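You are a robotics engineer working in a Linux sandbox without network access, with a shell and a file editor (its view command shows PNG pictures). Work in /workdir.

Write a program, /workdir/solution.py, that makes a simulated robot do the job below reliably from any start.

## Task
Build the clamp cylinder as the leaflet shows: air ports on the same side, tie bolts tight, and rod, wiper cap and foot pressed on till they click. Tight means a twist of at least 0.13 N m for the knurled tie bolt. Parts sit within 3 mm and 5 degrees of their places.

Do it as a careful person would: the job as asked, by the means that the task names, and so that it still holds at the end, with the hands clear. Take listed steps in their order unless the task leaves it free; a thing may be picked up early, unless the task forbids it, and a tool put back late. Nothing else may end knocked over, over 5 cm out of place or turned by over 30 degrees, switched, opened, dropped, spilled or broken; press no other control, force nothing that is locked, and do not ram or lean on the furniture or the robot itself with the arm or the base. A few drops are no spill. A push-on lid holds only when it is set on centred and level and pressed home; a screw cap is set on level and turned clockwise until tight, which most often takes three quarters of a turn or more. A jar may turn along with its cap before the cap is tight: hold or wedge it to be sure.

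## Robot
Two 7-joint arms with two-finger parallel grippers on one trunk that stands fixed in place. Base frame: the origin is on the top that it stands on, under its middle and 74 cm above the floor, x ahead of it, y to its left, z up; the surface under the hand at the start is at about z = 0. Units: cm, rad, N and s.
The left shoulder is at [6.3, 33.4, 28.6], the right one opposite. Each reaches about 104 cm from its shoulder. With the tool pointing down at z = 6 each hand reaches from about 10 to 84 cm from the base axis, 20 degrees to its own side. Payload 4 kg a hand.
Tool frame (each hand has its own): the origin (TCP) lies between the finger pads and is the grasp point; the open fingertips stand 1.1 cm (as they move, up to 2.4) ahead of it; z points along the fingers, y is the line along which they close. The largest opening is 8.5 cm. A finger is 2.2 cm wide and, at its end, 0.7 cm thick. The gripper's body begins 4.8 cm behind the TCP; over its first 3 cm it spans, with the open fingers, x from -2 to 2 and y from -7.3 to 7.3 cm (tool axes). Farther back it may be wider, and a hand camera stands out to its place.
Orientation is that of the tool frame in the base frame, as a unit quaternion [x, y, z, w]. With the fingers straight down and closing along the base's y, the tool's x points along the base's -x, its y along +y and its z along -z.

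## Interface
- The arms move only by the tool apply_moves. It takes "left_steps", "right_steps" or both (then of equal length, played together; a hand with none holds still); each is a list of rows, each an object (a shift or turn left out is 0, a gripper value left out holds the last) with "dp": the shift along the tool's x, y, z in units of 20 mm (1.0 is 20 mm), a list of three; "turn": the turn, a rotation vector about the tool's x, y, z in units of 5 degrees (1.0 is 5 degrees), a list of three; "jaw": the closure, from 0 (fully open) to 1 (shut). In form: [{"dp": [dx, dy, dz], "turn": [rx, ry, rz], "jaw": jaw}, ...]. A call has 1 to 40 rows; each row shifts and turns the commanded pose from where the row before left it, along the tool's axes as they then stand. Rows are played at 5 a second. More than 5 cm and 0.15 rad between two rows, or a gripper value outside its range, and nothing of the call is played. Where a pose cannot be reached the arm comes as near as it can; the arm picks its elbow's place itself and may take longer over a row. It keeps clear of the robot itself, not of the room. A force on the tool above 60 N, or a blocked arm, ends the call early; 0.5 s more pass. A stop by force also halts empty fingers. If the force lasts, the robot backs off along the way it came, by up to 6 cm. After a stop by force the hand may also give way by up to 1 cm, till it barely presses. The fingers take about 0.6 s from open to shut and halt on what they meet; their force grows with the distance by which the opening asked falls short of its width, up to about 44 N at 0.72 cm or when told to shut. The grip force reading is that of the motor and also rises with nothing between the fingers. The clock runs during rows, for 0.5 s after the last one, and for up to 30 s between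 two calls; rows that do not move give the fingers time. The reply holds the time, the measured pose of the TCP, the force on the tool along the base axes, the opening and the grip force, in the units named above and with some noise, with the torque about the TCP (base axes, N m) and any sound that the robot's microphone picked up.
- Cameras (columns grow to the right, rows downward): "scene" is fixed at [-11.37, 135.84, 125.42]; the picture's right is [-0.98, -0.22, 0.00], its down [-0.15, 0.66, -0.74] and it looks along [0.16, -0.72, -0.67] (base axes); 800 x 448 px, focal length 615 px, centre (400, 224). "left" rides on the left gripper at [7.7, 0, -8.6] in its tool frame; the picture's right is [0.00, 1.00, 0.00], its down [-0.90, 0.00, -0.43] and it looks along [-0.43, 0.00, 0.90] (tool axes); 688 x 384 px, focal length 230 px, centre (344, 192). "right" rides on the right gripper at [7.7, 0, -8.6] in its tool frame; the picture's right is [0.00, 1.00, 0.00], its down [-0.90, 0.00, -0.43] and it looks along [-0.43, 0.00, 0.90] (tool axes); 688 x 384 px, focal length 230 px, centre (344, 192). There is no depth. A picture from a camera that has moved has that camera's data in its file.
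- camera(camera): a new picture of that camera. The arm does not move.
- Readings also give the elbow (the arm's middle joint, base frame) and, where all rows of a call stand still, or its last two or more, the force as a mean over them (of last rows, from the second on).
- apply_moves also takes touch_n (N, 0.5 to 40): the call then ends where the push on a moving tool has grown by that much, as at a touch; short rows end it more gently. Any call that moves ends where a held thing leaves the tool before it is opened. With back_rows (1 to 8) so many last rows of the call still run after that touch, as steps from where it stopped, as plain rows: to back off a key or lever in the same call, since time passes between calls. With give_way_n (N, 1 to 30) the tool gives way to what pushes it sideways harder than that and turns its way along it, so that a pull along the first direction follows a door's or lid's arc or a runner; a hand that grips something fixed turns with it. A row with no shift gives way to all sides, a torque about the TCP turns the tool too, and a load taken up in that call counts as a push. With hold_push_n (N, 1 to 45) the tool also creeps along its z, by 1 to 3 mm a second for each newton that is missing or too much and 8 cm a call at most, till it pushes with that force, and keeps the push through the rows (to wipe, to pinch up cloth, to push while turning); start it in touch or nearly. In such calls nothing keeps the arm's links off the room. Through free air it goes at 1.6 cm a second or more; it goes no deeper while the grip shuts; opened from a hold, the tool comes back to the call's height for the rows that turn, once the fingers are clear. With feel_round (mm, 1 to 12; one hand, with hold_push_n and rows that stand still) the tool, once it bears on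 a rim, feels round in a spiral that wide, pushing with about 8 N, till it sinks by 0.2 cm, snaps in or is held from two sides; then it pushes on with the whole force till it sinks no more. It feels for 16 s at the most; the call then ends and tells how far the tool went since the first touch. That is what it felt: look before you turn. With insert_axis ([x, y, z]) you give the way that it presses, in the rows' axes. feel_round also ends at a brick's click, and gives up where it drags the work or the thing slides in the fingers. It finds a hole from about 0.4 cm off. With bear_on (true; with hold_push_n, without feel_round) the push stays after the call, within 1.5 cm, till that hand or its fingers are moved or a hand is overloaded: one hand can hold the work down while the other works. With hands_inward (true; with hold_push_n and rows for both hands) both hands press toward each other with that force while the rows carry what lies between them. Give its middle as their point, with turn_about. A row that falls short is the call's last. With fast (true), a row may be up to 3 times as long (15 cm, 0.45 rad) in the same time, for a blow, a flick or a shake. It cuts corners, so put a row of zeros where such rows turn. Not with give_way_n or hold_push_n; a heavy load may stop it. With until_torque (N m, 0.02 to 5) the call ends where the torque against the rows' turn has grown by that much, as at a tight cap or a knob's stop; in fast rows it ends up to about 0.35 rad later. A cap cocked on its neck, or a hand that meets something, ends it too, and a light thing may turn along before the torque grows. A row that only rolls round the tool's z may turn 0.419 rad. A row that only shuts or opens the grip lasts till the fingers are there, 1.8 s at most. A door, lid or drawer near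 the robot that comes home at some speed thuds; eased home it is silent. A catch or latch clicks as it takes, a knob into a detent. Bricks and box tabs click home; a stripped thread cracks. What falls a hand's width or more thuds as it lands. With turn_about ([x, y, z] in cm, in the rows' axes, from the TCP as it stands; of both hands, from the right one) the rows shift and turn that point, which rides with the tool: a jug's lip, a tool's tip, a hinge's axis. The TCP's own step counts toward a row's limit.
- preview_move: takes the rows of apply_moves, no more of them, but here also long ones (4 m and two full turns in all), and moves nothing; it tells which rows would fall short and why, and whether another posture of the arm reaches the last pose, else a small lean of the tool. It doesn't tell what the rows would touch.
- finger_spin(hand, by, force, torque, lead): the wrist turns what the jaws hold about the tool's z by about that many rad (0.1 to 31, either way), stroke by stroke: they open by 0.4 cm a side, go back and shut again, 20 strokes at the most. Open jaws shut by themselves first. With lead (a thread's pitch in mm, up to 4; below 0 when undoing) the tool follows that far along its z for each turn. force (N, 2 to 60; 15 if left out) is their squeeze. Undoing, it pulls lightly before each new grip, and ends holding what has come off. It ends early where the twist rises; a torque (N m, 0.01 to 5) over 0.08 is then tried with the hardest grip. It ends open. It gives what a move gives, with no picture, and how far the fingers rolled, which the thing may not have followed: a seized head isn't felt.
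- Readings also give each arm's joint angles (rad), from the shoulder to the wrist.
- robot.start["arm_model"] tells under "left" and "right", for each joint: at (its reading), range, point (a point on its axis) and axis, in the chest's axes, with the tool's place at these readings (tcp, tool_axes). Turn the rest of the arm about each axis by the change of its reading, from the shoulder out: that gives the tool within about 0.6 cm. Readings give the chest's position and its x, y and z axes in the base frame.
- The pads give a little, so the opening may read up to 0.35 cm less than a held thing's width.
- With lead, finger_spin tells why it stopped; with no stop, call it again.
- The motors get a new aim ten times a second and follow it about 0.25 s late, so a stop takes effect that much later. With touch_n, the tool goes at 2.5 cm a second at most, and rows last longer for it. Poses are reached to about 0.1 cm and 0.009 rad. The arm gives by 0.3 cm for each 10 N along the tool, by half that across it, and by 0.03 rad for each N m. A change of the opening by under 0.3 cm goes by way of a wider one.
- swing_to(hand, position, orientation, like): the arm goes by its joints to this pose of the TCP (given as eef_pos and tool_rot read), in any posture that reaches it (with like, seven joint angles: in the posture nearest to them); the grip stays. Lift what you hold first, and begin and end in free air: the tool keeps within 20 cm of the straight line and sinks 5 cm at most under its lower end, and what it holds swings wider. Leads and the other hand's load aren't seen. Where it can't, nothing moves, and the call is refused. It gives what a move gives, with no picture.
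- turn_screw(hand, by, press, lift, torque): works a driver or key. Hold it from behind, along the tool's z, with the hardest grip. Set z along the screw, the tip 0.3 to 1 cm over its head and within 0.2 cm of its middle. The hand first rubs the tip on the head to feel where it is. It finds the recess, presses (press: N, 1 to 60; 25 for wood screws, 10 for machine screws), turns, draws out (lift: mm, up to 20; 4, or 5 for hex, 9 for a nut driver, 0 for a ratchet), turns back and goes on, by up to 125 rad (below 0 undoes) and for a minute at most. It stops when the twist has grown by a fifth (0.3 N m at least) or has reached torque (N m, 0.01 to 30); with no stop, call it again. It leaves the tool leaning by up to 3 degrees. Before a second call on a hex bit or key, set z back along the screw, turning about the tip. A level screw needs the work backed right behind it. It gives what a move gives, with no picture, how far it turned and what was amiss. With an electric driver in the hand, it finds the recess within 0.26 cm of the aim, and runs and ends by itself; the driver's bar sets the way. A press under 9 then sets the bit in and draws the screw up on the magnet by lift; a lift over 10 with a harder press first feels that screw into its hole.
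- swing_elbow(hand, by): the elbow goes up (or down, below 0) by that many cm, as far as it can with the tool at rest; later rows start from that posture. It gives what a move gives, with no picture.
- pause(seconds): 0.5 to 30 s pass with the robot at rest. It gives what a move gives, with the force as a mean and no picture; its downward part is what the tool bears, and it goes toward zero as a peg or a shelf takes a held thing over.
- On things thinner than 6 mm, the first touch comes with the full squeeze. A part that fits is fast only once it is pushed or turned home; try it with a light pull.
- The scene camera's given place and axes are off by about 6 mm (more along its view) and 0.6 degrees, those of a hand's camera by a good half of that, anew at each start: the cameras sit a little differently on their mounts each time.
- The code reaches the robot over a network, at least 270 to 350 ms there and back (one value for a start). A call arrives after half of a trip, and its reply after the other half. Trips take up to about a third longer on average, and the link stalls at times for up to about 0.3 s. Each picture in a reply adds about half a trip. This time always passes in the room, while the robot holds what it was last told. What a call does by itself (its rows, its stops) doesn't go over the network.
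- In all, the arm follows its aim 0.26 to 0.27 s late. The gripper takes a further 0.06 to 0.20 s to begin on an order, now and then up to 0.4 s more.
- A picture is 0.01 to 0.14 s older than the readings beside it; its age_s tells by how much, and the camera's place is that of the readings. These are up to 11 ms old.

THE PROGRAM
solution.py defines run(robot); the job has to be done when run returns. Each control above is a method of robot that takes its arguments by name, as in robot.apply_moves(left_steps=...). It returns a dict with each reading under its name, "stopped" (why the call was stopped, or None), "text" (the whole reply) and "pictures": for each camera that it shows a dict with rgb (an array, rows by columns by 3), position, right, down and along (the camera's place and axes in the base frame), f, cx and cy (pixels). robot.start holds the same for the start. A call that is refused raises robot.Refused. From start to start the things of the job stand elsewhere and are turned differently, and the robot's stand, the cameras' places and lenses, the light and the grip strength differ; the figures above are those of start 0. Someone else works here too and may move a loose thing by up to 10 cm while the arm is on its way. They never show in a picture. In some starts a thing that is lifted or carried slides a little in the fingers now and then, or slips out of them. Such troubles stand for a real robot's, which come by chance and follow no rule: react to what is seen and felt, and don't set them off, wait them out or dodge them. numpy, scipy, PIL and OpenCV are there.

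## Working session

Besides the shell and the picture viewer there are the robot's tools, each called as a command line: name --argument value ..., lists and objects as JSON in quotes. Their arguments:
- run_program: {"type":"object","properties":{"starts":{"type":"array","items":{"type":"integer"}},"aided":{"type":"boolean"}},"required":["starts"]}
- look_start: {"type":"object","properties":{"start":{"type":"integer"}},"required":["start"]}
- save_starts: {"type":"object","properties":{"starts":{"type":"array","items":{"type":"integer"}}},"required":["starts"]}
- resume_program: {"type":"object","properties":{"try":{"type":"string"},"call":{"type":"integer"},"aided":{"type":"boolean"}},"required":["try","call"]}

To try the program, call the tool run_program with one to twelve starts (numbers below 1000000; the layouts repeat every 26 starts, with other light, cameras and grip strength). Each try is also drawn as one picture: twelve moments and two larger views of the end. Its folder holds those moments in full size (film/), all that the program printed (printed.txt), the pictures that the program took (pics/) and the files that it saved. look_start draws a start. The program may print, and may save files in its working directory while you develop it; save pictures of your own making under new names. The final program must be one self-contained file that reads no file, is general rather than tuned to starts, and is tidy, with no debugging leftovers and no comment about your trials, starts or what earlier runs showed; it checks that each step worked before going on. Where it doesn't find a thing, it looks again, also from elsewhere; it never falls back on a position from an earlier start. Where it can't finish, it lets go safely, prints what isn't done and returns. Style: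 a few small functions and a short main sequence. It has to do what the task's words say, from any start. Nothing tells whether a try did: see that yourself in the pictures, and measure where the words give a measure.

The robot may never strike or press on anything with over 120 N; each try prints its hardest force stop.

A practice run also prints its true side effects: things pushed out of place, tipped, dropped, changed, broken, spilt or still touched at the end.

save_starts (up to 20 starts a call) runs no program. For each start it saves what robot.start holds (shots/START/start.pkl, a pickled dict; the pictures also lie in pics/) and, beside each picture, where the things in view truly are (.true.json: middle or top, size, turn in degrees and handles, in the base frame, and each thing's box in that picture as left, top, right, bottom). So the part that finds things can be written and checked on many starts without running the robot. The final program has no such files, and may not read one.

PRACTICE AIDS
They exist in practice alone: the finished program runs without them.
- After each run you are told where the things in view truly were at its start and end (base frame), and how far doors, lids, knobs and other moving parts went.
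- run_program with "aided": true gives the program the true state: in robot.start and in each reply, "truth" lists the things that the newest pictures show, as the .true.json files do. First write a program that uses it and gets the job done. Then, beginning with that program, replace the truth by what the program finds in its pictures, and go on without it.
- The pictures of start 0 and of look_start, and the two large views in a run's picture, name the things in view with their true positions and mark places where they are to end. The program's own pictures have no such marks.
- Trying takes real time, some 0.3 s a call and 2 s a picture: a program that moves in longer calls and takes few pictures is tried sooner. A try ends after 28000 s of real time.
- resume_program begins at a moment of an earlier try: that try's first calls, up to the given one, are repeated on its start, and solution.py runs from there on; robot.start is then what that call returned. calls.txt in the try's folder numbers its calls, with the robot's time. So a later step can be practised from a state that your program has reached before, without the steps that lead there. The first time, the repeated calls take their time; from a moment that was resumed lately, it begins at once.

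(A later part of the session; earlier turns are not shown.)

run_program --starts '[16,42,68,94,1,4,9,12,15,19,21,24]' --aided true

```text
start 16: the program ran to its end; ended at 115 s after 43 calls; force stops 0; side effects: cy bolt0 is still touched; picture: runs/012_start16/film.png
truly, at the start (base frame, cm): yellow buffer middle [43.3, -7.6, 0.5], turned -174.0 degrees; yellow buffer middle [53.8, 21.9, 0.5], turned 79.0 degrees; piston middle [37.0, -23.5, 4.8], turned -90.0 degrees; blue piston seal middle [15.7, -11.0, 0.4], turned 29.0 degrees; black guide ring middle [35.7, 14.7, 0.4], turned -96.0 degrees; piston plate middle [11.5, 22.4, 0.4], turned -95.0 degrees; cylinder barrel middle [14.0, 11.0, 5.0], turned -32.0 degrees; front end cap middle [36.6, 29.6, 2.0], turned 73.0 degrees; bronze bush middle [24.6, 5.0, 1.6], turned 80.0 degrees; dust boot middle [21.5, -23.0, 1.0], turned 175.0 degrees; piston rod middle [37.0, -30.3, 10.2], turned -90.0 degrees; red wiper cap middle [29.1, -21.7, 1.0], turned 141.0 degrees; clamp foot middle [35.5, -58.8, 1.4], turned 121.0 degrees; knurled tie bolt middle [37.0, -35.5, 7.7], turned -90.0 degrees; knurled tie bolt middle [37.0, -40.3, 7.7], turned -90.0 degrees; knurled tie bolt middle [37.0, -45.1, 7.7], turned -90.0 degrees
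truly, at the end (base frame, cm): yellow buffer middle [43.3, -7.6, 0.5], turned -174.0 degrees; yellow buffer middle [53.8, 21.9, 0.5], turned 79.0 degrees; piston middle [37.0, -23.5, 4.8], turned -90.0 degrees; blue piston seal middle [15.7, -11.0, 0.4], turned 29.0 degrees; black guide ring middle [35.7, 14.7, 0.4], turned -96.0 degrees; piston plate middle [11.5, 22.4, 0.4], turned -95.0 degrees; cylinder barrel middle [31.1, -10.1, 7.6], turned -33.0 degrees; front end cap middle [30.5, -10.1, 14.2], turned -95.0 degrees; bronze bush middle [24.6, 5.0, 1.6], turned 80.0 degrees; dust boot middle [21.5, -23.0, 1.0], turned 175.0 degrees; piston rod middle [37.0, -30.3, 10.2], turned -90.0 degrees; red wiper cap middle [29.1, -21.7, 1.0], turned 141.0 degrees; clamp foot middle [35.5, -58.8, 1.4], turned 121.0 degrees; knurled tie bolt middle [33.2, -12.8, 22.1], turned -176.0 degrees; knurled tie bolt middle [37.0, -40.3, 7.7], turned -90.0 degrees; knurled tie bolt middle [37.0, -45.1, 7.7], turned -90.0 degrees
== pick cylinder barrel 0.0
  fine 1 [0.14, -0.09, -0.11] [0.03, -0.04, -0.03]
r jaw 1.0 gap 5.55 26.7 [13.96 11.04 10.68] [-0.3  0.4  0.1]  
  fine 2 [-0.12, -0.01, -0.39] [-0.02, -0.01, -0.04]
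   TRUTH [[31.0, -10.0, 8.8], -32.0, 0, [3.7, 13.8]]
  bottom at [ 30.89 -10.11   2.6 ] [ 0.4  0.7 -0.7]
   TRUTH [[31.0, -10.1, 7.6], -32.0, 0, [2.6, 12.6]]
== pick front end cap 7.1
  fine 1 [-0.05, 0.11, -0.02] [-0.05, -0.05, 0.04]
l jaw 1.0 gap 3.38 26.7 [36.7  29.7   4.93] [-0.2  1.1  0.3]  
  fine 4 [-0.14, 0.14, -0.99] [0.04, -0.0, 0.07]
   TRUTH [[30.4, -9.9, 15.4], -91.0, 0, [13.4, 17.4]]
l [ 30.92 -10.13  16.93] err [ 0.12 -0.05  0.45] F [-0.4  0.1 -1.8] gap 3.38 t 54.0 stopped in row 6 (left hand): the force on the tool changed by as much as was asked; the c 
  bottom at [ 31.08 -10.05  12.45] [-0.4  0.1 -1.8]
l [ 31.04 -10.18  17.38] err [ 0.02 -0.16 -0.55] F [-1.1 -1.7  3.9] gap 3.27 t 71.5  {'the left tool went since the first touch': [0.05, -0.07, -0.53]}
[ 31.06541711 -10.1659317   11.90104007]
   TRUTH [[30.5, -10.1, 14.2], -95.0, 0, [12.2, 16.1]]
== pick knurled tie bolt 33.1
  fine 1 [0.07, -0.08, -0.4] [-0.07, 0.07, 0.06]
r jaw 1.0 gap 1.8 26.7 [ 37.03 -35.56  16.88] [-0.3 -0.5  0.4]  
  fine 1 [-0.01, -0.02, -0.45] [0.04, 0.04, -0.04]
r [ 33.4  -13.05  30.02] err [-0.23  0.13  1.25] F [ 0.6  0.7 -0.4] gap 1.8 t 97.6 stopped in row 5 (right hand): the force on the tool changed by as much as was asked; the  
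  bottom at [ 33.27 -12.86  14.39] [ 0.6  0.7 -0.4]
r [ 33.17 -12.92  31.27] err [ 0.08  0.11 -0.25] F [ 0.4 -0.7  6.9] gap 1.8 t 115.1  {'the right tool went since the first touch': [-0.06, 0.05, -0.25]}
felt [ 33.31186885 -12.74740161  14.14016486] 115.1
ABORT no hole

start 42: the program ran to its end; ended at 430 s after 145 calls; force stops 0; side effects: none; picture: runs/012_start42/film.png
truly, at the start (base frame, cm): yellow buffer middle [43.3, -7.6, 0.5], turned -174.0 degrees; yellow buffer middle [53.8, 21.9, 0.5], turned 79.0 degrees; piston middle [37.0, -23.5, 4.8], turned -90.0 degrees; blue piston seal middle [15.7, -11.0, 0.4], turned 29.0 degrees; black guide ring middle [35.7, 14.7, 0.4], turned -96.0 degrees; piston plate middle [11.5, 22.4, 0.4], turned -95.0 degrees; cylinder barrel middle [14.0, 11.0, 5.0], turned -32.0 degrees; front end cap middle [36.6, 29.6, 2.0], turned 73.0 degrees; bronze bush middle [24.6, 4.9, 1.6], turned 80.0 degrees; dust boot middle [21.5, -23.0, 1.0], turned 175.0 degrees; piston rod middle [37.0, -30.3, 10.2], turned -90.0 degrees; red wiper cap middle [29.1, -21.8, 1.0], turned 141.0 degrees; clamp foot middle [35.5, -58.8, 1.4], turned 121.0 degrees; knurled tie bolt middle [37.0, -35.5, 7.7], turned -90.0 degrees; knurled tie bolt middle [37.0, -40.3, 7.7], turned -90.0 degrees; knurled tie bolt middle [37.0, -45.1, 7.7], turned -90.0 degrees
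truly, at the end (base frame, cm): yellow buffer middle [43.3, -7.6, 0.5], turned -174.0 degrees; yellow buffer middle [53.8, 21.9, 0.5], turned 79.0 degrees; piston middle [37.0, -23.5, 4.8], turned -90.0 degrees; blue piston seal middle [15.7, -11.0, 0.4], turned 29.0 degrees; black guide ring middle [35.7, 14.7, 0.4], turned -96.0 degrees; piston plate middle [11.5, 22.4, 0.4], turned -95.0 degrees; cylinder barrel middle [30.9, -10.0, 7.6], turned -24.0 degrees; front end cap middle [30.4, -10.0, 14.3], turned -91.0 degrees; bronze bush middle [24.6, 4.9, 1.6], turned 80.0 degrees; dust boot middle [21.5, -23.0, 1.0], turned 175.0 degrees; piston rod middle [37.0, -30.3, 10.2], turned -90.0 degrees; red wiper cap middle [29.1, -21.8, 1.0], turned 141.0 degrees; knurled tie bolt middle [33.8, -12.8, 9.5], turned -11.0 degrees; knurled tie bolt middle [28.2, -7.2, 9.9], turned 164.0 degrees; knurled tie bolt middle [37.0, -45.1, 7.7], turned -90.0 degrees; knurled tie bolt middle [37.0, -49.9, 7.7], turned -90.0 degrees
8 t 279.2 stopped in row 7 (right hand): the force on the tool changed by as much as was asked; the  
  bottom at [28.43 -7.03 13.28] [ 0.3  0.6 -1.1]
r [28.47 -7.04 30.2 ] err [ 0.2  -0.01 -4.63] F [ 0.6  0.2 -0.1] gap 1.8 t 289.7  {'the right tool went since the first touch': [0.16, 0.0, -4.58]}
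felt [28.59531251 -7.14469557  8.65033315] 289.7
  bottom at [28.3  -7.12  3.26] [1.5 2.5 3.4]
  fine 4 [-0.05, -0.13, -0.26] [0.12, 0.08, 0.09]
r [28.21 -7.4  17.83] err [-0.04  0.01  1.55] F [1.6 2.1 0.6] gap 1.8 t 298.8 stopped in row 4 (right hand): the force on the tool changed by as much as was asked; the  
  bottom at [28.13 -7.38  2.46] [1.6 2.1 0.6]
   TRUTH [[28.1, -7.3, 10.2], -177.0, 1, [2.5, 17.9]]
   TRUTH [[30.4, -10.2, 14.4], -90.0, 5, [12.0, 16.8]]
strokes 12.1 [28.27 -7.45 19.47] -176.8 [ 0.2 -0.4  0.6] Mz 0.0 2.49 0.1  
strokes 11.3 [28.27 -7.29 19.24] -177.3 [ 0.1  0.1 -0.6] Mz -0.02 2.49 0.0  
strokes 11.1 [28.23 -7.34 19.12] -177.0 [-0.2  0.  -0.4] Mz 0.02 2.55 0.1  
strokes 11.6 [28.28 -7.13 19.01] -176.7 [ 0.1  0.1 -0.4] Mz -0.01 2.55 0.0  
strokes 11.7 [28.18 -7.34 19.11] -177.0 [ 0.7 -0.2 -1.5] Mz 0.01 2.55 0.0  
strokes 11.3 [28.29 -7.28 18.88] -177.0 [0.4 0.8 0.2] Mz 0.01 2.55 0.0  
strokes 10.9 [28.26 -7.2  18.78] -177.1 [ 0.  -0.3  0.1] Mz -0.03 2.52 0.1  
strokes 11.4 [28.24 -7.25 18.84] -177.0 [-0.2 -0.8 -0.5] Mz 0.01 2.52 0.0  
   TRUTH [[28.2, -7.2, 9.9], -153.0, 0, [2.2, 17.6]]
spin 14.8 [28.26 -7.16 18.66] 173.9 [-0.3  1.   0. ] Mz -0.03 2.74 0.1 the twist at the wrist rose to the torque asked for {'fingers rolled': 0.593, 'strokes': 2}
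   TRUTH [[28.2, -7.2, 9.9], -174.0, 0, [2.2, 17.6]]
6, -0.04, -0.09]
right_moment: [0.01, 0.02, -0.03]
right_finger_gap: 2.74
right_gripper_force: 0.1
right_joint angles: [1.354, 0.255, 0.611, 2.039, -0.187, 0.902, -0.749]
right_elbow: [8.95, -22.44, 69.38]
chest position: [-0.01, 0.01, 28.59]
chest axes: [[1.0, 0.0, 0.0], [0.0, 1.0, 0.0], [0.0, 0.0, 1.0]]
fingers rolled: 0.593
strokes: 2
stopped: the twist at the wrist rose to the torque asked for
r jaw 1.0 gap 1.84 43.1 [28.23 -7.21 19.12] [-0.2  1.6  0.1]  
until 5.1 [28.22 -7.21 19.11] 156.2 [-0.7  0.3 -0.2] Mz 0.02 1.75 42.8 stopped in row 12 (right hand): the torque grew by the amount asked; t 
   TRUTH [[28.2, -7.2, 9.9], 165.0, 0, [2.2, 17.6]]
until 1.8 [28.24 -7.19 19.11] 154.0 [-0.5  0.6  0.3] Mz -0.05 1.75 42.8 stopped in row 3 (right hand): the torque grew by the amount asked; th 
   TRUTH [[28.2, -7.2, 9.9], 164.0, 0, [2.2, 17.6]]

start 68: the program ran to its end; ended at 172 s after 94 calls; force stops 0; side effects: none; picture: runs/012_start68/film.png
truly, at the start (base frame, cm): yellow buffer middle [43.3, -7.6, 0.5], turned -174.0 degrees; yellow buffer middle [53.8, 21.9, 0.5], turned 79.0 degrees; piston middle [37.0, -23.5, 4.8], turned -90.0 degrees; blue piston seal middle [15.7, -11.0, 0.4], turned 29.0 degrees; black guide ring middle [35.7, 14.7, 0.4], turned -96.0 degrees; piston plate middle [11.5, 22.4, 0.4], turned -95.0 degrees; cylinder barrel middle [14.0, 11.0, 5.0], turned -32.0 degrees; front end cap middle [36.6, 29.6, 2.0], turned 73.0 degrees; bronze bush middle [24.6, 5.0, 1.6], turned 80.0 degrees; dust boot middle [21.5, -23.0, 1.0], turned 175.0 degrees; piston rod middle [37.0, -30.3, 10.2], turned -90.0 degrees; red wiper cap middle [29.1, -21.7, 1.0],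 turned 141.0 degrees; clamp foot middle [35.5, -58.8, 1.4], turned 121.0 degrees; knurled tie bolt middle [37.0, -35.5, 7.7], turned -90.0 degrees; knurled tie bolt middle [37.0, -40.3, 7.7], turned -90.0 degrees; knurled tie bolt middle [37.0, -45.1, 7.7], turned -90.0 degrees
truly, at the end (base frame, cm): yellow buffer middle [53.8, 21.9, 0.5], turned 79.0 degrees; piston middle [31.0, -10.0, 4.4], turned -80.0 degrees; blue piston seal middle [31.0, -10.0, 4.8], turned 37.0 degrees; black guide ring middle [31.0, -10.0, 5.6], turned -95.0 degrees; piston plate middle [31.0, -10.0, 6.4], turned -39.0 degrees; cylinder barrel middle [14.0, 11.0, 5.0], turned -32.0 degrees; front end cap middle [36.6, 29.6, 2.0], turned 73.0 degrees; bronze bush middle [24.6, 5.0, 1.6], turned 80.0 degrees; dust boot middle [21.5, -23.0, 1.0], turned 175.0 degrees; piston rod middle [31.0, -10.0, 13.1], turned -90.0 degrees; red wiper cap middle [29.1, -21.7, 1.0], turned 141.0 degrees; clamp foot middle [35.5, -58.8, 1.4], turned 121.0 degrees; knurled tie bolt middle [37.0, -35.5, 7.7], turned -90.0 degrees; knurled tie bolt middle [37.0, -40.3, 7.7], turned -90.0 degrees; knurled tie bolt middle [37.0, -45.1, 7.7], turned -90.0 degrees; knurled tie bolt middle [37.0, -49.9, 7.7], turned -90.0 degrees
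ain, or is held from two sides; the commanded pose is now the measured one']
  felt to [30.94 -9.98  4.38] [-0.4  0.4  1.6]
l [30.96 -9.97  6.17] err [ 0.01 -0.01  0.38] F [-0.3  0.1  1.3] gap 4.91 t 77.8 stopped in row 2 (left hand): the force on the tool changed by as much as was asked; the c 
  bottom at [30.95 -9.99  4.38] [-0.3  0.1  1.3]
   TRUTH [[30.9, -10.0, 4.8], 29.0, 0, [4.4, 5.2]]
== pick black guide ring 80.7
  fine 1 [-0.05, 0.11, -0.01] [0.06, 0.0, 0.01]
l jaw 1.0 gap 4.77 42.6 [35.66 14.68  2.25] [0.7 0.3 0. ]  
  fine 3 [0.15, -0.05, -0.61] [0.05, -0.01, -0.04]
   TRUTH [[31.0, -10.0, 7.7], -96.0, 0, [7.3, 8.2]]
l [ 30.93 -10.01   7.05] err [-0.01 -0.04  0.41] F [0.2 0.9 1.2] gap 4.77 t 99.0 stopped in row 11 (left hand): the force on the tool changed by as much as was asked; the  
  bottom at [ 30.94 -10.03   5.21] [0.2 0.9 1.2]
   TRUTH [[30.9, -10.0, 5.6], -96.0, 0, [5.2, 6.0]]
== pick piston plate 54.8
  fine 2 [-0.18, 0.2, -0.3] [0.05, -0.08, 0.04]
r jaw 1.0 gap 4.88 42.9 [11.47 22.46  2.3 ] [ 0.2 -0.4  2.7]  
  fine 2 [0.05, -0.18, -0.58] [0.0, 0.03, -0.01]
   TRUTH [[31.0, -10.0, 7.7], -36.0, 0, [7.3, 8.1]]
r [ 30.99 -10.06   7.9 ] err [ 0.07 -0.11  1.09] F [ 0.7 -0.4  0.8] gap 4.88 t 127.8 stopped in row 5 (right hand): the force on the tool changed by as much as was asked; the  
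  bottom at [ 31.07 -10.14   6.69] [ 0.7 -0.4  0.8]
r [ 31.06 -10.17   8.99] err [ 0.07  0.   -0.79] F [-2.3 -0.5  9.4] gap 4.83 t 145.9  {'the right tool went since the first touch': [0.1, -0.04, -0.1]}
[]
  felt to [ 31.13 -10.15   5.9 ] [-2.3 -0.5  9.4]
r [ 31.13 -10.17   7.9 ] err [-0.01  0.01  0.29] F [ 0.  -0.3  1.1] gap 4.83 t 147.3 stopped in row 2 (right hand): the force on the tool changed by as much as was asked; the  
  bottom at [ 31.12 -10.13   5.89] [ 0.  -0.3  1.1]
   TRUTH [[31.1, -10.1, 6.4], -39.0, 0, [6.0, 6.8]]
== pick piston rod 150.1
  fine 1 [-0.07, -0.02, -0.11] [0.02, 0.07, 0.0]
r jaw 1.0 gap 1.41 43.0 [ 37.   -30.37  16.85] [ 0.4  0.5 -0.3]  
  fine 4 [-0.09, 0.04, -0.68] [-0.02, -0.13, -0.01]
   TRUTH [[31.1, -9.9, 15.0], -90.0, 0, [7.3, 22.6]]
r [31.08 -9.92 19.25] err [-0.07 -0.03  0.46] F [ 1.8 -1.  -3.6] gap 1.41 t 167.5 stopped in row 10 (right hand): the force on the tool changed by as much as was asked; the {'heard': 'snap'}
  bottom at [30.97 -9.92  5.46] [ 1.8 -1.  -3.6]
   TRUTH [[31.0, -10.0, 13.1], -90.0, 0, [5.5, 20.7]]
r jaw 1.0 gap 0.0 34.2 [ 31.   -10.06  25.31] [0.1 0.4 0.6]  
ABORT far off [ 0.    0.06 -1.59]

start 94: the program ran to its end; ended at 150 s after 84 calls; force stops 0; side effects: none; picture: runs/012_start94/film.png
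truly, at the start (base frame, cm): yellow buffer middle [43.3, -7.6, 0.5], turned -174.0 degrees; yellow buffer middle [53.8, 21.9, 0.5], turned 79.0 degrees; piston middle [37.0, -23.5, 4.8], turned -90.0 degrees; blue piston seal middle [15.7, -11.0, 0.4], turned 29.0 degrees; black guide ring middle [35.7, 14.7, 0.4], turned -96.0 degrees; piston plate middle [11.5, 22.4, 0.4], turned -95.0 degrees; cylinder barrel middle [14.0, 11.0, 5.0], turned -32.0 degrees; front end cap middle [36.6, 29.6, 2.0], turned 73.0 degrees; bronze bush middle [24.6, 4.9, 1.6], turned 80.0 degrees; dust boot middle [21.5, -23.0, 1.0], turned 175.0 degrees; piston rod middle [37.0, -30.3, 10.2], turned -90.0 degrees; red wiper cap middle [29.1, -21.8, 1.0], turned 141.0 degrees; clamp foot middle [35.5, -58.8, 1.4], turned 121.0 degrees; knurled tie bolt middle [37.0, -35.5, 7.7], turned -90.0 degrees; knurled tie bolt middle [37.0, -40.3, 7.7], turned -90.0 degrees; knurled tie bolt middle [37.0, -45.1, 7.7], turned -90.0 degrees
truly, at the end (base frame, cm): yellow buffer middle [53.8, 21.9, 0.5], turned 79.0 degrees; piston middle [31.0, -10.0, 4.4], turned -90.0 degrees; blue piston seal middle [31.0, -10.0, 4.8], turned 29.0 degrees; black guide ring middle [31.0, -10.0, 5.6], turned -95.0 degrees; piston plate middle [31.0, -9.9, 6.4], turned -35.0 degrees; cylinder barrel middle [14.0, 11.0, 5.0], turned -32.0 degrees; front end cap middle [36.6, 29.6, 2.0], turned 73.0 degrees; bronze bush middle [24.6, 4.9, 1.6], turned 80.0 degrees; dust boot middle [21.5, -23.0, 1.0], turned 175.0 degrees; piston rod middle [31.0, -10.0, 13.2], turned -90.0 degrees; red wiper cap middle [29.1, -21.8, 1.0], turned 141.0 degrees; clamp foot middle [35.5, -58.8, 1.4], turned 121.0 degrees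; knurled tie bolt middle [37.0, -35.5, 7.7], turned -90.0 degrees; knurled tie bolt middle [37.0, -40.3, 7.7], turned -90.0 degrees; knurled tie bolt middle [37.0, -45.1, 7.7], turned -90.0 degrees; knurled tie bolt middle [37.0, -49.9, 7.7], turned -90.0 degrees
.0 stopped in row 14 (left hand): the force on the tool changed by as much as was asked; the  
  bottom at [31.   -9.97  4.42] [-0.3  0.9  0.5]
   TRUTH [[31.0, -9.9, 4.8], 29.0, 0, [4.4, 5.2]]
== pick black guide ring 74.7
  fine 0 [0.02, 0.0, -0.05] [0.02, 0.0, -0.05]
l jaw 1.0 gap 4.75 38.6 [35.69 14.7   2.34] [ 0.2 -0.4  0. ]  
  fine 2 [-0.15, 0.14, -0.65] [0.01, 0.05, 0.03]
   TRUTH [[31.0, -10.1, 7.7], -96.0, 0, [7.3, 8.1]]
l [ 30.99 -10.06   7.14] err [-0.01  0.03  1.78] F [ 0.9 -0.7 -0.3] gap 4.75 t 90.1 stopped in row 5 (left hand): the force on the tool changed by as much as was asked; the c 
  bottom at [ 30.98 -10.02   6.58] [ 0.9 -0.7 -0.3]
l [ 30.98 -10.03   8.92] err [ 0.02 -0.06 -1.36] F [-0.8  1.1  1. ] gap 4.75 t 93.3 stopped in row 10 (left hand): it sank and bears again, or is held from two sides; the com {'the left tool went since the first touch': [-0.02, -0.01, -1.38]}
['stopped in row 10 (left hand): it sank and bears again, or is held from two sides; the commanded pose is now the measured one']
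  felt to [ 30.99 -10.09   5.22] [-0.8  1.1  1. ]
l [ 31.   -10.09   7.14] err [ 0.01 -0.04  0.41] F [-0.5 -0.3  1.7] gap 4.75 t 94.7 stopped in row 2 (left hand): the force on the tool changed by as much as was asked; the c 
  bottom at [ 31.   -10.12   5.21] [-0.5 -0.3  1.7]
   TRUTH [[31.0, -10.0, 5.6], -95.0, 0, [5.2, 6.0]]
== pick piston plate 53.6
  fine 3 [0.08, 0.11, 0.07] [0.02, 0.02, -0.04]
r jaw 1.0 gap 4.88 38.7 [11.53 22.36  2.3 ] [-0.3  0.  -0.3]  
  fine 2 [-0.1, 0.11, -0.59] [-0.01, -0.01, 0.08]
   TRUTH [[31.0, -10.0, 7.7], -35.0, 0, [7.3, 8.1]]
r [31.03 -9.96  7.9 ] err [-0.06  0.04  0.4 ] F [-0.4 -0.4  0.7] gap 4.88 t 126.1 stopped in row 7 (right hand): the force on the tool changed by as much as was asked; the  
  bottom at [30.95 -9.95  6.  ] [-0.4 -0.4  0.7]
   TRUTH [[31.0, -9.9, 6.4], -35.0, 0, [6.0, 6.8]]
== pick piston rod 128.8
  fine 0 [-0.05, -0.02, -0.06] [-0.05, -0.02, -0.06]
r jaw 1.0 gap 1.4 38.6 [ 37.03 -30.28  16.93] [0.7 0.3 1.3]  
  fine 3 [0.05, -0.06, -0.73] [-0.04, -0.04, -0.06]
   TRUTH [[31.0, -10.0, 14.9], -90.0, 0, [7.3, 22.5]]
r [30.98 -9.96 19.33] err [-0.03 -0.01  0.6 ] F [-0.2  0.6 -0.8] gap 1.4 t 144.7 stopped in row 9 (right hand): the force on the tool changed by as much as was asked; the  
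  bottom at [30.99 -9.95  5.6 ] [-0.2  0.6 -0.8]
   TRUTH [[31.0, -10.0, 13.2], -90.0, 0, [5.6, 20.8]]
r jaw 1.0 gap 0.0 30.9 [ 30.95 -10.04  25.4 ] [ 0.2  0.4 -0.4]  
ABORT far off [ 0.05  0.04 -1.68]

start 1: the program ran to its end; ended at 38 s after 18 calls; force stops 1, the hardest at 60 N; side effects: none; picture: runs/012_start1/film.png
truly, at the start (base frame, cm): yellow buffer middle [28.7, -8.4, 0.5], turned -166.0 degrees; yellow buffer middle [52.4, 41.6, 0.5], turned -96.0 degrees; piston middle [37.0, -8.5, 4.8], turned -90.0 degrees; blue piston seal middle [20.7, 7.4, 0.4], turned 82.0 degrees; black guide ring middle [32.4, 46.9, 0.4], turned 25.0 degrees; piston plate middle [11.9, 25.1, 0.4], turned -82.0 degrees; cylinder barrel middle [39.2, 27.3, 5.0], turned -38.0 degrees; front end cap middle [21.0, 44.7, 2.0], turned -54.0 degrees; bronze bush middle [17.5, -14.9, 1.6], turned -7.0 degrees; dust boot middle [45.4, -26.1, 1.0], turned -176.0 degrees; piston rod middle [37.0, -15.3, 10.2], turned -90.0 degrees; red wiper cap middle [21.3, -25.9, 1.0], turned -110.0 degrees; clamp foot middle [17.0, -2.5, 1.4], turned 120.0 degrees; knurled tie bolt middle [37.0, -20.5, 7.7], turned -90.0 degrees; knurled tie bolt middle [37.0, -25.3, 7.7], turned -90.0 degrees; knurled tie bolt middle [37.0, -30.1, 7.7], turned -90.0 degrees
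truly, at the end (base frame, cm): yellow buffer middle [28.7, -8.4, 0.5], turned -166.0 degrees; yellow buffer middle [52.4, 41.6, 0.5], turned -96.0 degrees; piston middle [37.0, -8.5, 4.8], turned -90.0 degrees; blue piston seal middle [20.7, 7.4, 0.4], turned 82.0 degrees; black guide ring middle [32.4, 46.9, 0.4], turned 25.0 degrees; piston plate middle [11.9, 25.1, 0.4], turned -82.0 degrees; cylinder barrel middle [39.2, 27.3, 5.0], turned -38.0 degrees; front end cap middle [21.0, 44.7, 2.0], turned -54.0 degrees; bronze bush middle [17.5, -14.9, 1.6], turned -7.0 degrees; dust boot middle [45.4, -26.1, 1.0], turned -176.0 degrees; piston rod middle [37.0, -15.3, 10.2], turned -90.0 degrees; red wiper cap middle [21.3, -25.9, 1.0], turned -110.0 degrees; clamp foot middle [17.0, -2.5, 1.4], turned 120.0 degrees; knurled tie bolt middle [37.0, -20.5, 7.7], turned -90.0 degrees; knurled tie bolt middle [37.0, -25.3, 7.7], turned -90.0 degrees; knurled tie bolt middle [37.0, -30.1, 7.7], turned -90.0 degrees
r [31.  5. 12.] err [-10.64 -62.15  12.71] F [0.2 0.1 0. ] gap 8.52 t 38.1 stopped in row 4 (right hand): the force on the tool passed its limit at 60 N (the reading {'stops so far': '1, the hardest at 60 N'}
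ABORT stopped in row 4 (right hand): the force on the tool passed its limit at 60 N (the readings are from after the stop); the commanded pose is now the measured one

start 4: the program ran to its end; ended at 25 s after 10 calls; force stops 1, the hardest at 63 N; side effects: none; picture: runs/012_start4/film.png
truly, at the start (base frame, cm): yellow buffer middle [21.4, 34.3, 0.5], turned -32.0 degrees; yellow buffer middle [18.3, 23.1, 0.5], turned -82.0 degrees; piston middle [37.0, 6.5, 4.8], turned -90.0 degrees; blue piston seal middle [34.2, 52.7, 0.4], turned -52.0 degrees; black guide ring middle [16.4, 42.2, 0.4], turned 40.0 degrees; piston plate middle [2.4, 43.9, 0.4], turned 36.0 degrees; cylinder barrel middle [39.9, 24.9, 5.0], turned -50.0 degrees; front end cap middle [37.5, 41.1, 2.0], turned -92.0 degrees; bronze bush middle [41.8, 33.1, 1.6], turned 116.0 degrees; dust boot middle [23.2, 6.7, 1.0], turned 56.0 degrees; piston rod middle [37.0, -0.3, 10.2], turned -90.0 degrees; red wiper cap middle [23.2, -13.7, 1.0], turned 119.0 degrees; clamp foot middle [30.7, -26.2, 1.4], turned 47.0 degrees; knurled tie bolt middle [37.0, -5.5, 7.7], turned -90.0 degrees; knurled tie bolt middle [37.0, -10.3, 7.7], turned -90.0 degrees; knurled tie bolt middle [37.0, -15.1, 7.7], turned -90.0 degrees
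truly, at the end (base frame, cm): yellow buffer middle [21.4, 34.3, 0.5], turned -32.0 degrees; yellow buffer middle [18.3, 23.1, 0.5], turned -82.0 degrees; piston middle [37.0, 6.5, 4.8], turned -90.0 degrees; blue piston seal middle [34.2, 52.7, 0.4], turned -52.0 degrees; black guide ring middle [16.4, 42.2, 0.4], turned 40.0 degrees; piston plate middle [2.4, 43.9, 0.4], turned 36.0 degrees; cylinder barrel middle [39.9, 24.9, 5.0], turned -50.0 degrees; front end cap middle [37.5, 41.1, 2.0], turned -92.0 degrees; bronze bush middle [41.8, 33.1, 1.6], turned 116.0 degrees; dust boot middle [23.2, 6.7, 1.0], turned 56.0 degrees; piston rod middle [37.0, -0.3, 10.2], turned -90.0 degrees; red wiper cap middle [23.2, -13.7, 1.0], turned 119.0 degrees; clamp foot middle [30.7, -26.2, 1.4], turned 47.0 degrees; knurled tie bolt middle [37.0, -5.5, 7.7], turned -90.0 degrees; knurled tie bolt middle [37.0, -10.3, 7.7], turned -90.0 degrees; knurled tie bolt middle [37.0, -15.1, 7.7], turned -90.0 degrees
r [ 42. -48.  32.] err [-0.25  5.31  1.85] F [-0.8  5.1  2.5] gap 8.52 t 24.9 stopped in row 4 (right hand): the force on the tool passed its limit at 63 N (the reading {'stops so far': '1, the hardest at 63 N'}
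ABORT stopped in row 4 (right hand): the force on the tool passed its limit at 63 N (the readings are from after the stop); the commanded pose is now the measured one

start 9: the program ran to its end; ended at 37 s after 18 calls; force stops 1, the hardest at 60 N; side effects: none; picture: runs/012_start9/film.png
truly, at the start (base frame, cm): yellow buffer middle [15.2, 40.0, 0.5], turned -53.0 degrees; yellow buffer middle [24.1, -15.4, 0.5], turned 17.0 degrees; piston middle [37.0, -8.5, 4.8], turned -90.0 degrees; blue piston seal middle [46.2, 42.8, 0.4], turned 7.0 degrees; black guide ring middle [39.1, 26.1, 0.4], turned 33.0 degrees; piston plate middle [26.1, 40.8, 0.4], turned -123.0 degrees; cylinder barrel middle [16.6, 7.0, 5.0], turned 82.0 degrees; front end cap middle [13.3, 18.7, 2.0], turned -141.0 degrees; bronze bush middle [22.1, 13.5, 1.6], turned 156.0 degrees; dust boot middle [26.1, -5.6, 1.0], turned 132.0 degrees; piston rod middle [37.0, -15.3, 10.2], turned -90.0 degrees; red wiper cap middle [28.5, -26.0, 1.0], turned -34.0 degrees; clamp foot middle [51.4, -30.0, 1.4], turned -106.0 degrees; knurled tie bolt middle [37.0, -20.5, 7.7], turned -90.0 degrees; knurled tie bolt middle [37.0, -25.3, 7.7], turned -90.0 degrees; knurled tie bolt middle [37.0, -30.1, 7.7], turned -90.0 degrees
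truly, at the end (base frame, cm): yellow buffer middle [15.2, 40.0, 0.5], turned -53.0 degrees; yellow buffer middle [24.1, -15.4, 0.5], turned 17.0 degrees; piston middle [37.0, -8.5, 4.8], turned -90.0 degrees; blue piston seal middle [46.2, 42.8, 0.4], turned 7.0 degrees; black guide ring middle [39.1, 26.1, 0.4], turned 33.0 degrees; piston plate middle [26.1, 40.8, 0.4], turned -123.0 degrees; cylinder barrel middle [16.6, 7.0, 5.0], turned 82.0 degrees; front end cap middle [13.3, 18.7, 2.0], turned -141.0 degrees; bronze bush middle [22.1, 13.5, 1.6], turned 156.0 degrees; dust boot middle [26.1, -5.6, 1.0], turned 132.0 degrees; piston rod middle [37.0, -15.3, 10.2], turned -90.0 degrees; red wiper cap middle [28.5, -26.0, 1.0], turned -34.0 degrees; clamp foot middle [51.4, -30.0, 1.4], turned -106.0 degrees; knurled tie bolt middle [37.0, -20.5, 7.7], turned -90.0 degrees; knurled tie bolt middle [37.0, -25.3, 7.7], turned -90.0 degrees; knurled tie bolt middle [37.0, -30.1, 7.7], turned -90.0 degrees
r [31.  5. 12.] err [-10.19 -62.37  14.9 ] F [-0.9  0.1  0.2] gap 8.53 t 37.2 stopped in row 3 (right hand): the force on the tool passed its limit at 60 N (the reading {'stops so far': '1, the hardest at 60 N'}
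ABORT stopped in row 3 (right hand): the force on the tool passed its limit at 60 N (the readings are from after the stop); the commanded pose is now the measured one

start 12: the program ran to its end; ended at 34 s after 16 calls; force stops 1, the hardest at 64 N; side effects: none; picture: runs/012_start12/film.png
truly, at the start (base frame, cm): yellow buffer middle [25.8, -4.8, 0.5], turned -19.0 degrees; yellow buffer middle [17.1, 3.4, 0.5], turned 100.0 degrees; piston middle [32.0, 1.5, 4.8], turned -90.0 degrees; blue piston seal middle [28.2, 28.2, 0.4], turned -178.0 degrees; black guide ring middle [19.5, 38.0, 0.4], turned -22.0 degrees; cylinder barrel middle [35.4, 38.5, 5.0], turned 165.0 degrees; front end cap middle [35.8, 51.0, 2.0], turned 69.0 degrees; bronze bush middle [20.6, 29.0, 1.6], turned -102.0 degrees; dust boot middle [25.3, 3.8, 1.0], turned -33.0 degrees; piston rod middle [32.0, -5.3, 10.2], turned -90.0 degrees; red wiper cap middle [24.4, -15.5, 1.0], turned 115.0 degrees; clamp foot middle [8.2, 11.6, 1.4], turned 27.0 degrees; knurled tie bolt middle [32.0, -10.5, 7.7], turned -90.0 degrees; knurled tie bolt middle [32.0, -15.3, 7.7], turned -90.0 degrees; knurled tie bolt middle [32.0, -20.1, 7.7], turned -90.0 degrees; knurled tie bolt middle [32.0, -24.9, 7.7], turned -90.0 degrees
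truly, at the end (base frame, cm): yellow buffer middle [25.8, -4.8, 0.5], turned -19.0 degrees; yellow buffer middle [17.1, 3.4, 0.5], turned 100.0 degrees; piston middle [32.0, 1.5, 4.8], turned -90.0 degrees; blue piston seal middle [28.2, 28.2, 0.4], turned -178.0 degrees; black guide ring middle [19.5, 38.0, 0.4], turned -22.0 degrees; piston plate middle [18.9, 50.3, 0.4], turned 48.0 degrees; cylinder barrel middle [35.4, 38.5, 5.0], turned 165.0 degrees; front end cap middle [35.8, 51.0, 2.0], turned 69.0 degrees; bronze bush middle [20.6, 29.0, 1.6], turned -102.0 degrees; dust boot middle [25.3, 3.8, 1.0], turned -33.0 degrees; piston rod middle [32.0, -5.3, 10.2], turned -90.0 degrees; red wiper cap middle [24.4, -15.5, 1.0], turned 115.0 degrees; clamp foot middle [8.2, 11.6, 1.4], turned 27.0 degrees; knurled tie bolt middle [32.0, -10.5, 7.7], turned -90.0 degrees; knurled tie bolt middle [32.0, -15.3, 7.7], turned -90.0 degrees; knurled tie bolt middle [32.0, -20.1, 7.7], turned -90.0 degrees
r [ 20. -58.  32.] err [9.11 9.01 0.35] F [ 2.4 -0.2 -2.9] gap 8.44 t 34.3 stopped in row 15 (right hand): the force on the tool passed its limit at 64 N (the readin {'stops so far': '1, the hardest at 64 N'}
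ABORT stopped in row 15 (right hand): the force on the tool passed its limit at 64 N (the readings are from after the stop); the commanded pose is now the measured one

start 15: the program ran to its end; ended at 60 s after 29 calls; force stops 0; side effects: none; picture: runs/012_start15/film.png
truly, at the start (base frame, cm): yellow buffer middle [8.0, 16.4, 0.5], turned -117.0 degrees; yellow buffer middle [19.3, -16.0, 0.5], turned -32.0 degrees; piston middle [32.0, -18.5, 4.8], turned -90.0 degrees; blue piston seal middle [29.3, 40.3, 0.4], turned 138.0 degrees; black guide ring middle [23.4, 17.2, 0.4], turned 147.0 degrees; piston plate middle [41.4, 32.1, 0.4], turned 152.0 degrees; cylinder barrel middle [12.2, -0.6, 5.0], turned 93.0 degrees; front end cap middle [34.0, 12.3, 2.0], turned 21.0 degrees; bronze bush middle [18.9, -25.6, 1.6], turned 1.0 degrees; dust boot middle [23.7, -43.7, 1.0], turned 156.0 degrees; piston rod middle [32.0, -25.3, 10.2], turned -90.0 degrees; red wiper cap middle [45.6, -26.9, 1.0], turned 92.0 degrees; clamp foot middle [12.4, -18.2, 1.4], turned 87.0 degrees; knurled tie bolt middle [32.0, -30.5, 7.7], turned -90.0 degrees; knurled tie bolt middle [32.0, -35.3, 7.7], turned -90.0 degrees; knurled tie bolt middle [32.0, -40.1, 7.7], turned -90.0 degrees
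truly, at the end (base frame, cm): yellow buffer middle [8.0, 16.4, 0.5], turned -117.0 degrees; yellow buffer middle [19.3, -16.0, 0.5], turned -32.0 degrees; piston middle [32.0, -18.5, 4.8], turned -90.0 degrees; blue piston seal middle [29.3, 40.3, 0.4], turned 138.0 degrees; black guide ring middle [23.4, 17.2, 0.4], turned 147.0 degrees; piston plate middle [41.4, 32.1, 0.4], turned 152.0 degrees; cylinder barrel middle [12.2, -0.6, 5.0], turned 93.0 degrees; front end cap middle [34.0, 12.3, 2.0], turned 21.0 degrees; bronze bush middle [18.9, -25.6, 1.6], turned 1.0 degrees; dust boot middle [23.7, -43.7, 1.0], turned 156.0 degrees; piston rod middle [32.0, -25.3, 10.2], turned -90.0 degrees; red wiper cap middle [45.6, -26.9, 1.0], turned 92.0 degrees; clamp foot middle [12.4, -18.2, 1.4], turned 87.0 degrees; knurled tie bolt middle [32.0, -30.5, 7.7], turned -90.0 degrees; knurled tie bolt middle [32.0, -35.3, 7.7], turned -90.0 degrees; knurled tie bolt middle [32.0, -40.1, 7.7], turned -90.0 degrees

start 19: the program ran to its end; ended at 58 s after 29 calls; force stops 0; side effects: none; picture: runs/012_start19/film.png
truly, at the start (base frame, cm): yellow buffer middle [10.5, -21.4, 0.5], turned 26.0 degrees; yellow buffer middle [0.7, 25.5, 0.5], turned 156.0 degrees; piston middle [32.0, -18.5, 4.8], turned -90.0 degrees; blue piston seal middle [22.0, -16.7, 0.4], turned 163.0 degrees; black guide ring middle [8.9, -0.4, 0.4], turned 6.0 degrees; piston plate middle [34.1, 13.2, 0.4], turned 105.0 degrees; cylinder barrel middle [24.4, 38.9, 5.0], turned 61.0 degrees; front end cap middle [15.5, 17.7, 2.0], turned 60.0 degrees; bronze bush middle [14.8, -12.8, 1.6], turned 84.0 degrees; dust boot middle [23.9, -54.5, 1.0], turned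 55.0 degrees; piston rod middle [32.0, -25.3, 10.2], turned -90.0 degrees; red wiper cap middle [33.4, 5.9, 1.0], turned -39.0 degrees; clamp foot middle [23.0, -46.9, 1.4], turned 34.0 degrees; knurled tie bolt middle [32.0, -30.5, 7.7], turned -90.0 degrees; knurled tie bolt middle [32.0, -35.3, 7.7], turned -90.0 degrees; knurled tie bolt middle [32.0, -40.1, 7.7], turned -90.0 degrees
truly, at the end (base frame, cm): yellow buffer middle [10.5, -21.4, 0.5], turned 26.0 degrees; yellow buffer middle [0.7, 25.5, 0.5], turned 156.0 degrees; piston middle [32.0, -18.5, 4.8], turned -90.0 degrees; blue piston seal middle [22.0, -16.7, 0.4], turned 163.0 degrees; black guide ring middle [8.9, -0.4, 0.4], turned 6.0 degrees; piston plate middle [34.1, 13.2, 0.4], turned 105.0 degrees; cylinder barrel middle [24.4, 38.9, 5.0], turned 61.0 degrees; front end cap middle [15.5, 17.7, 2.0], turned 60.0 degrees; bronze bush middle [14.8, -12.8, 1.6], turned 84.0 degrees; dust boot middle [23.9, -54.5, 1.0], turned 55.0 degrees; piston rod middle [32.0, -25.3, 10.2], turned -90.0 degrees; red wiper cap middle [33.4, 5.9, 1.0], turned -39.0 degrees; clamp foot middle [23.0, -46.9, 1.4], turned 34.0 degrees; knurled tie bolt middle [32.0, -30.5, 7.7], turned -90.0 degrees; knurled tie bolt middle [32.0, -35.3, 7.7], turned -90.0 degrees; knurled tie bolt middle [32.0, -40.1, 7.7], turned -90.0 degrees

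start 21: the program ran to its end; ended at 35 s after 16 calls; force stops 1, the hardest at 60 N; side effects: none; picture: runs/012_start21/film.png
truly, at the start (base frame, cm): yellow buffer middle [36.2, 12.5, 0.5], turned -151.0 degrees; yellow buffer middle [-4.1, 36.4, 0.5], turned -110.0 degrees; piston middle [32.0, 1.5, 4.8], turned -90.0 degrees; blue piston seal middle [22.5, 32.1, 0.4], turned -5.0 degrees; black guide ring middle [44.9, 37.0, 0.4], turned 160.0 degrees; piston plate middle [7.6, 19.3, 0.4], turned 89.0 degrees; cylinder barrel middle [14.4, 53.9, 5.0], turned 64.0 degrees; front end cap middle [34.8, 49.2, 2.0], turned -66.0 degrees; bronze bush middle [35.4, 22.0, 1.6], turned -166.0 degrees; dust boot middle [18.5, -3.3, 1.0], turned 131.0 degrees; piston rod middle [32.0, -5.3, 10.2], turned -90.0 degrees; red wiper cap middle [41.0, -22.9, 1.0], turned 85.0 degrees; clamp foot middle [22.3, -18.3, 1.4], turned -143.0 degrees; knurled tie bolt middle [32.0, -10.5, 7.7], turned -90.0 degrees; knurled tie bolt middle [32.0, -15.3, 7.7], turned -90.0 degrees; knurled tie bolt middle [32.0, -20.1, 7.7], turned -90.0 degrees
truly, at the end (base frame, cm): yellow buffer middle [36.2, 12.5, 0.5], turned -151.0 degrees; yellow buffer middle [-4.1, 36.4, 0.5], turned -110.0 degrees; piston middle [32.0, 1.5, 4.8], turned -90.0 degrees; blue piston seal middle [22.5, 32.1, 0.4], turned -5.0 degrees; black guide ring middle [44.9, 37.0, 0.4], turned 160.0 degrees; piston plate middle [7.6, 19.3, 0.4], turned 89.0 degrees; cylinder barrel middle [14.4, 53.9, 5.0], turned 64.0 degrees; front end cap middle [34.8, 49.2, 2.0], turned -66.0 degrees; bronze bush middle [35.4, 22.0, 1.6], turned -166.0 degrees; dust boot middle [18.5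, -3.3, 1.0], turned 131.0 degrees; piston rod middle [32.0, -5.3, 10.2], turned -90.0 degrees; red wiper cap middle [41.0, -22.9, 1.0], turned 85.0 degrees; clamp foot middle [22.3, -18.3, 1.4], turned -143.0 degrees; knurled tie bolt middle [32.0, -10.5, 7.7], turned -90.0 degrees; knurled tie bolt middle [32.0, -15.3, 7.7], turned -90.0 degrees; knurled tie bolt middle [32.0, -20.1, 7.7], turned -90.0 degrees
r [ 20. -58.  32.] err [9.61 9.33 0.63] F [0.6 0.1 0.1] gap 8.56 t 35.2 stopped in row 15 (right hand): the force on the tool passed its limit at 60 N (the readin {'stops so far': '1, the hardest at 60 N'}
ABORT stopped in row 15 (right hand): the force on the tool passed its limit at 60 N (the readings are from after the stop); the commanded pose is now the measured one

start 24: the program ran to its end; ended at 61 s after 29 calls; force stops 0; side effects: none; picture: runs/012_start24/film.png
truly, at the start (base frame, cm): yellow buffer middle [40.5, 8.0, 0.5], turned -67.0 degrees; yellow buffer middle [14.0, -2.4, 0.5], turned 63.0 degrees; piston middle [37.0, -13.5, 4.8], turned -90.0 degrees; blue piston seal middle [24.8, 40.0, 0.4], turned -115.0 degrees; black guide ring middle [53.4, 27.3, 0.4], turned 179.0 degrees; piston plate middle [9.3, 22.4, 0.4], turned 70.0 degrees; cylinder barrel middle [35.4, 22.6, 5.0], turned 95.0 degrees; front end cap middle [20.3, 23.0, 2.0], turned -65.0 degrees; bronze bush middle [29.0, -29.4, 1.6], turned -17.0 degrees; dust boot middle [45.0, -36.2, 1.0], turned 102.0 degrees; piston rod middle [37.0, -20.3, 10.2], turned -90.0 degrees; red wiper cap middle [19.9, -38.3, 1.0], turned -9.0 degrees; clamp foot middle [9.8, -9.1, 1.4], turned 102.0 degrees; knurled tie bolt middle [37.0, -25.5, 7.7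], turned -90.0 degrees; knurled tie bolt middle [37.0, -30.3, 7.7], turned -90.0 degrees; knurled tie bolt middle [37.0, -35.1, 7.7], turned -90.0 degrees
truly, at the end (base frame, cm): yellow buffer middle [40.5, 8.0, 0.5], turned -67.0 degrees; yellow buffer middle [14.0, -2.4, 0.5], turned 63.0 degrees; piston middle [37.0, -13.5, 4.8], turned -90.0 degrees; blue piston seal middle [24.8, 40.0, 0.4], turned -115.0 degrees; black guide ring middle [53.4, 27.3, 0.4], turned 179.0 degrees; piston plate middle [9.3, 22.4, 0.4], turned 70.0 degrees; cylinder barrel middle [35.4, 22.6, 5.0], turned 95.0 degrees; front end cap middle [20.3, 23.0, 2.0], turned -65.0 degrees; bronze bush middle [29.0, -29.4, 1.6], turned -17.0 degrees; dust boot middle [45.0, -36.2, 1.0], turned 102.0 degrees; piston rod middle [37.0, -20.3, 10.2], turned -90.0 degrees; red wiper cap middle [19.9, -38.3, 1.0], turned -9.0 degrees; clamp foot middle [9.8, -9.1, 1.4], turned 102.0 degrees; knurled tie bolt middle [37.0, -25.5, 7.7], turned -90.0 degrees; knurled tie bolt middle [37.0, -30.3, 7.7], turned -90.0 degrees; knurled tie bolt middle [37.0, -35.1, 7.7], turned -90.0 degrees
```

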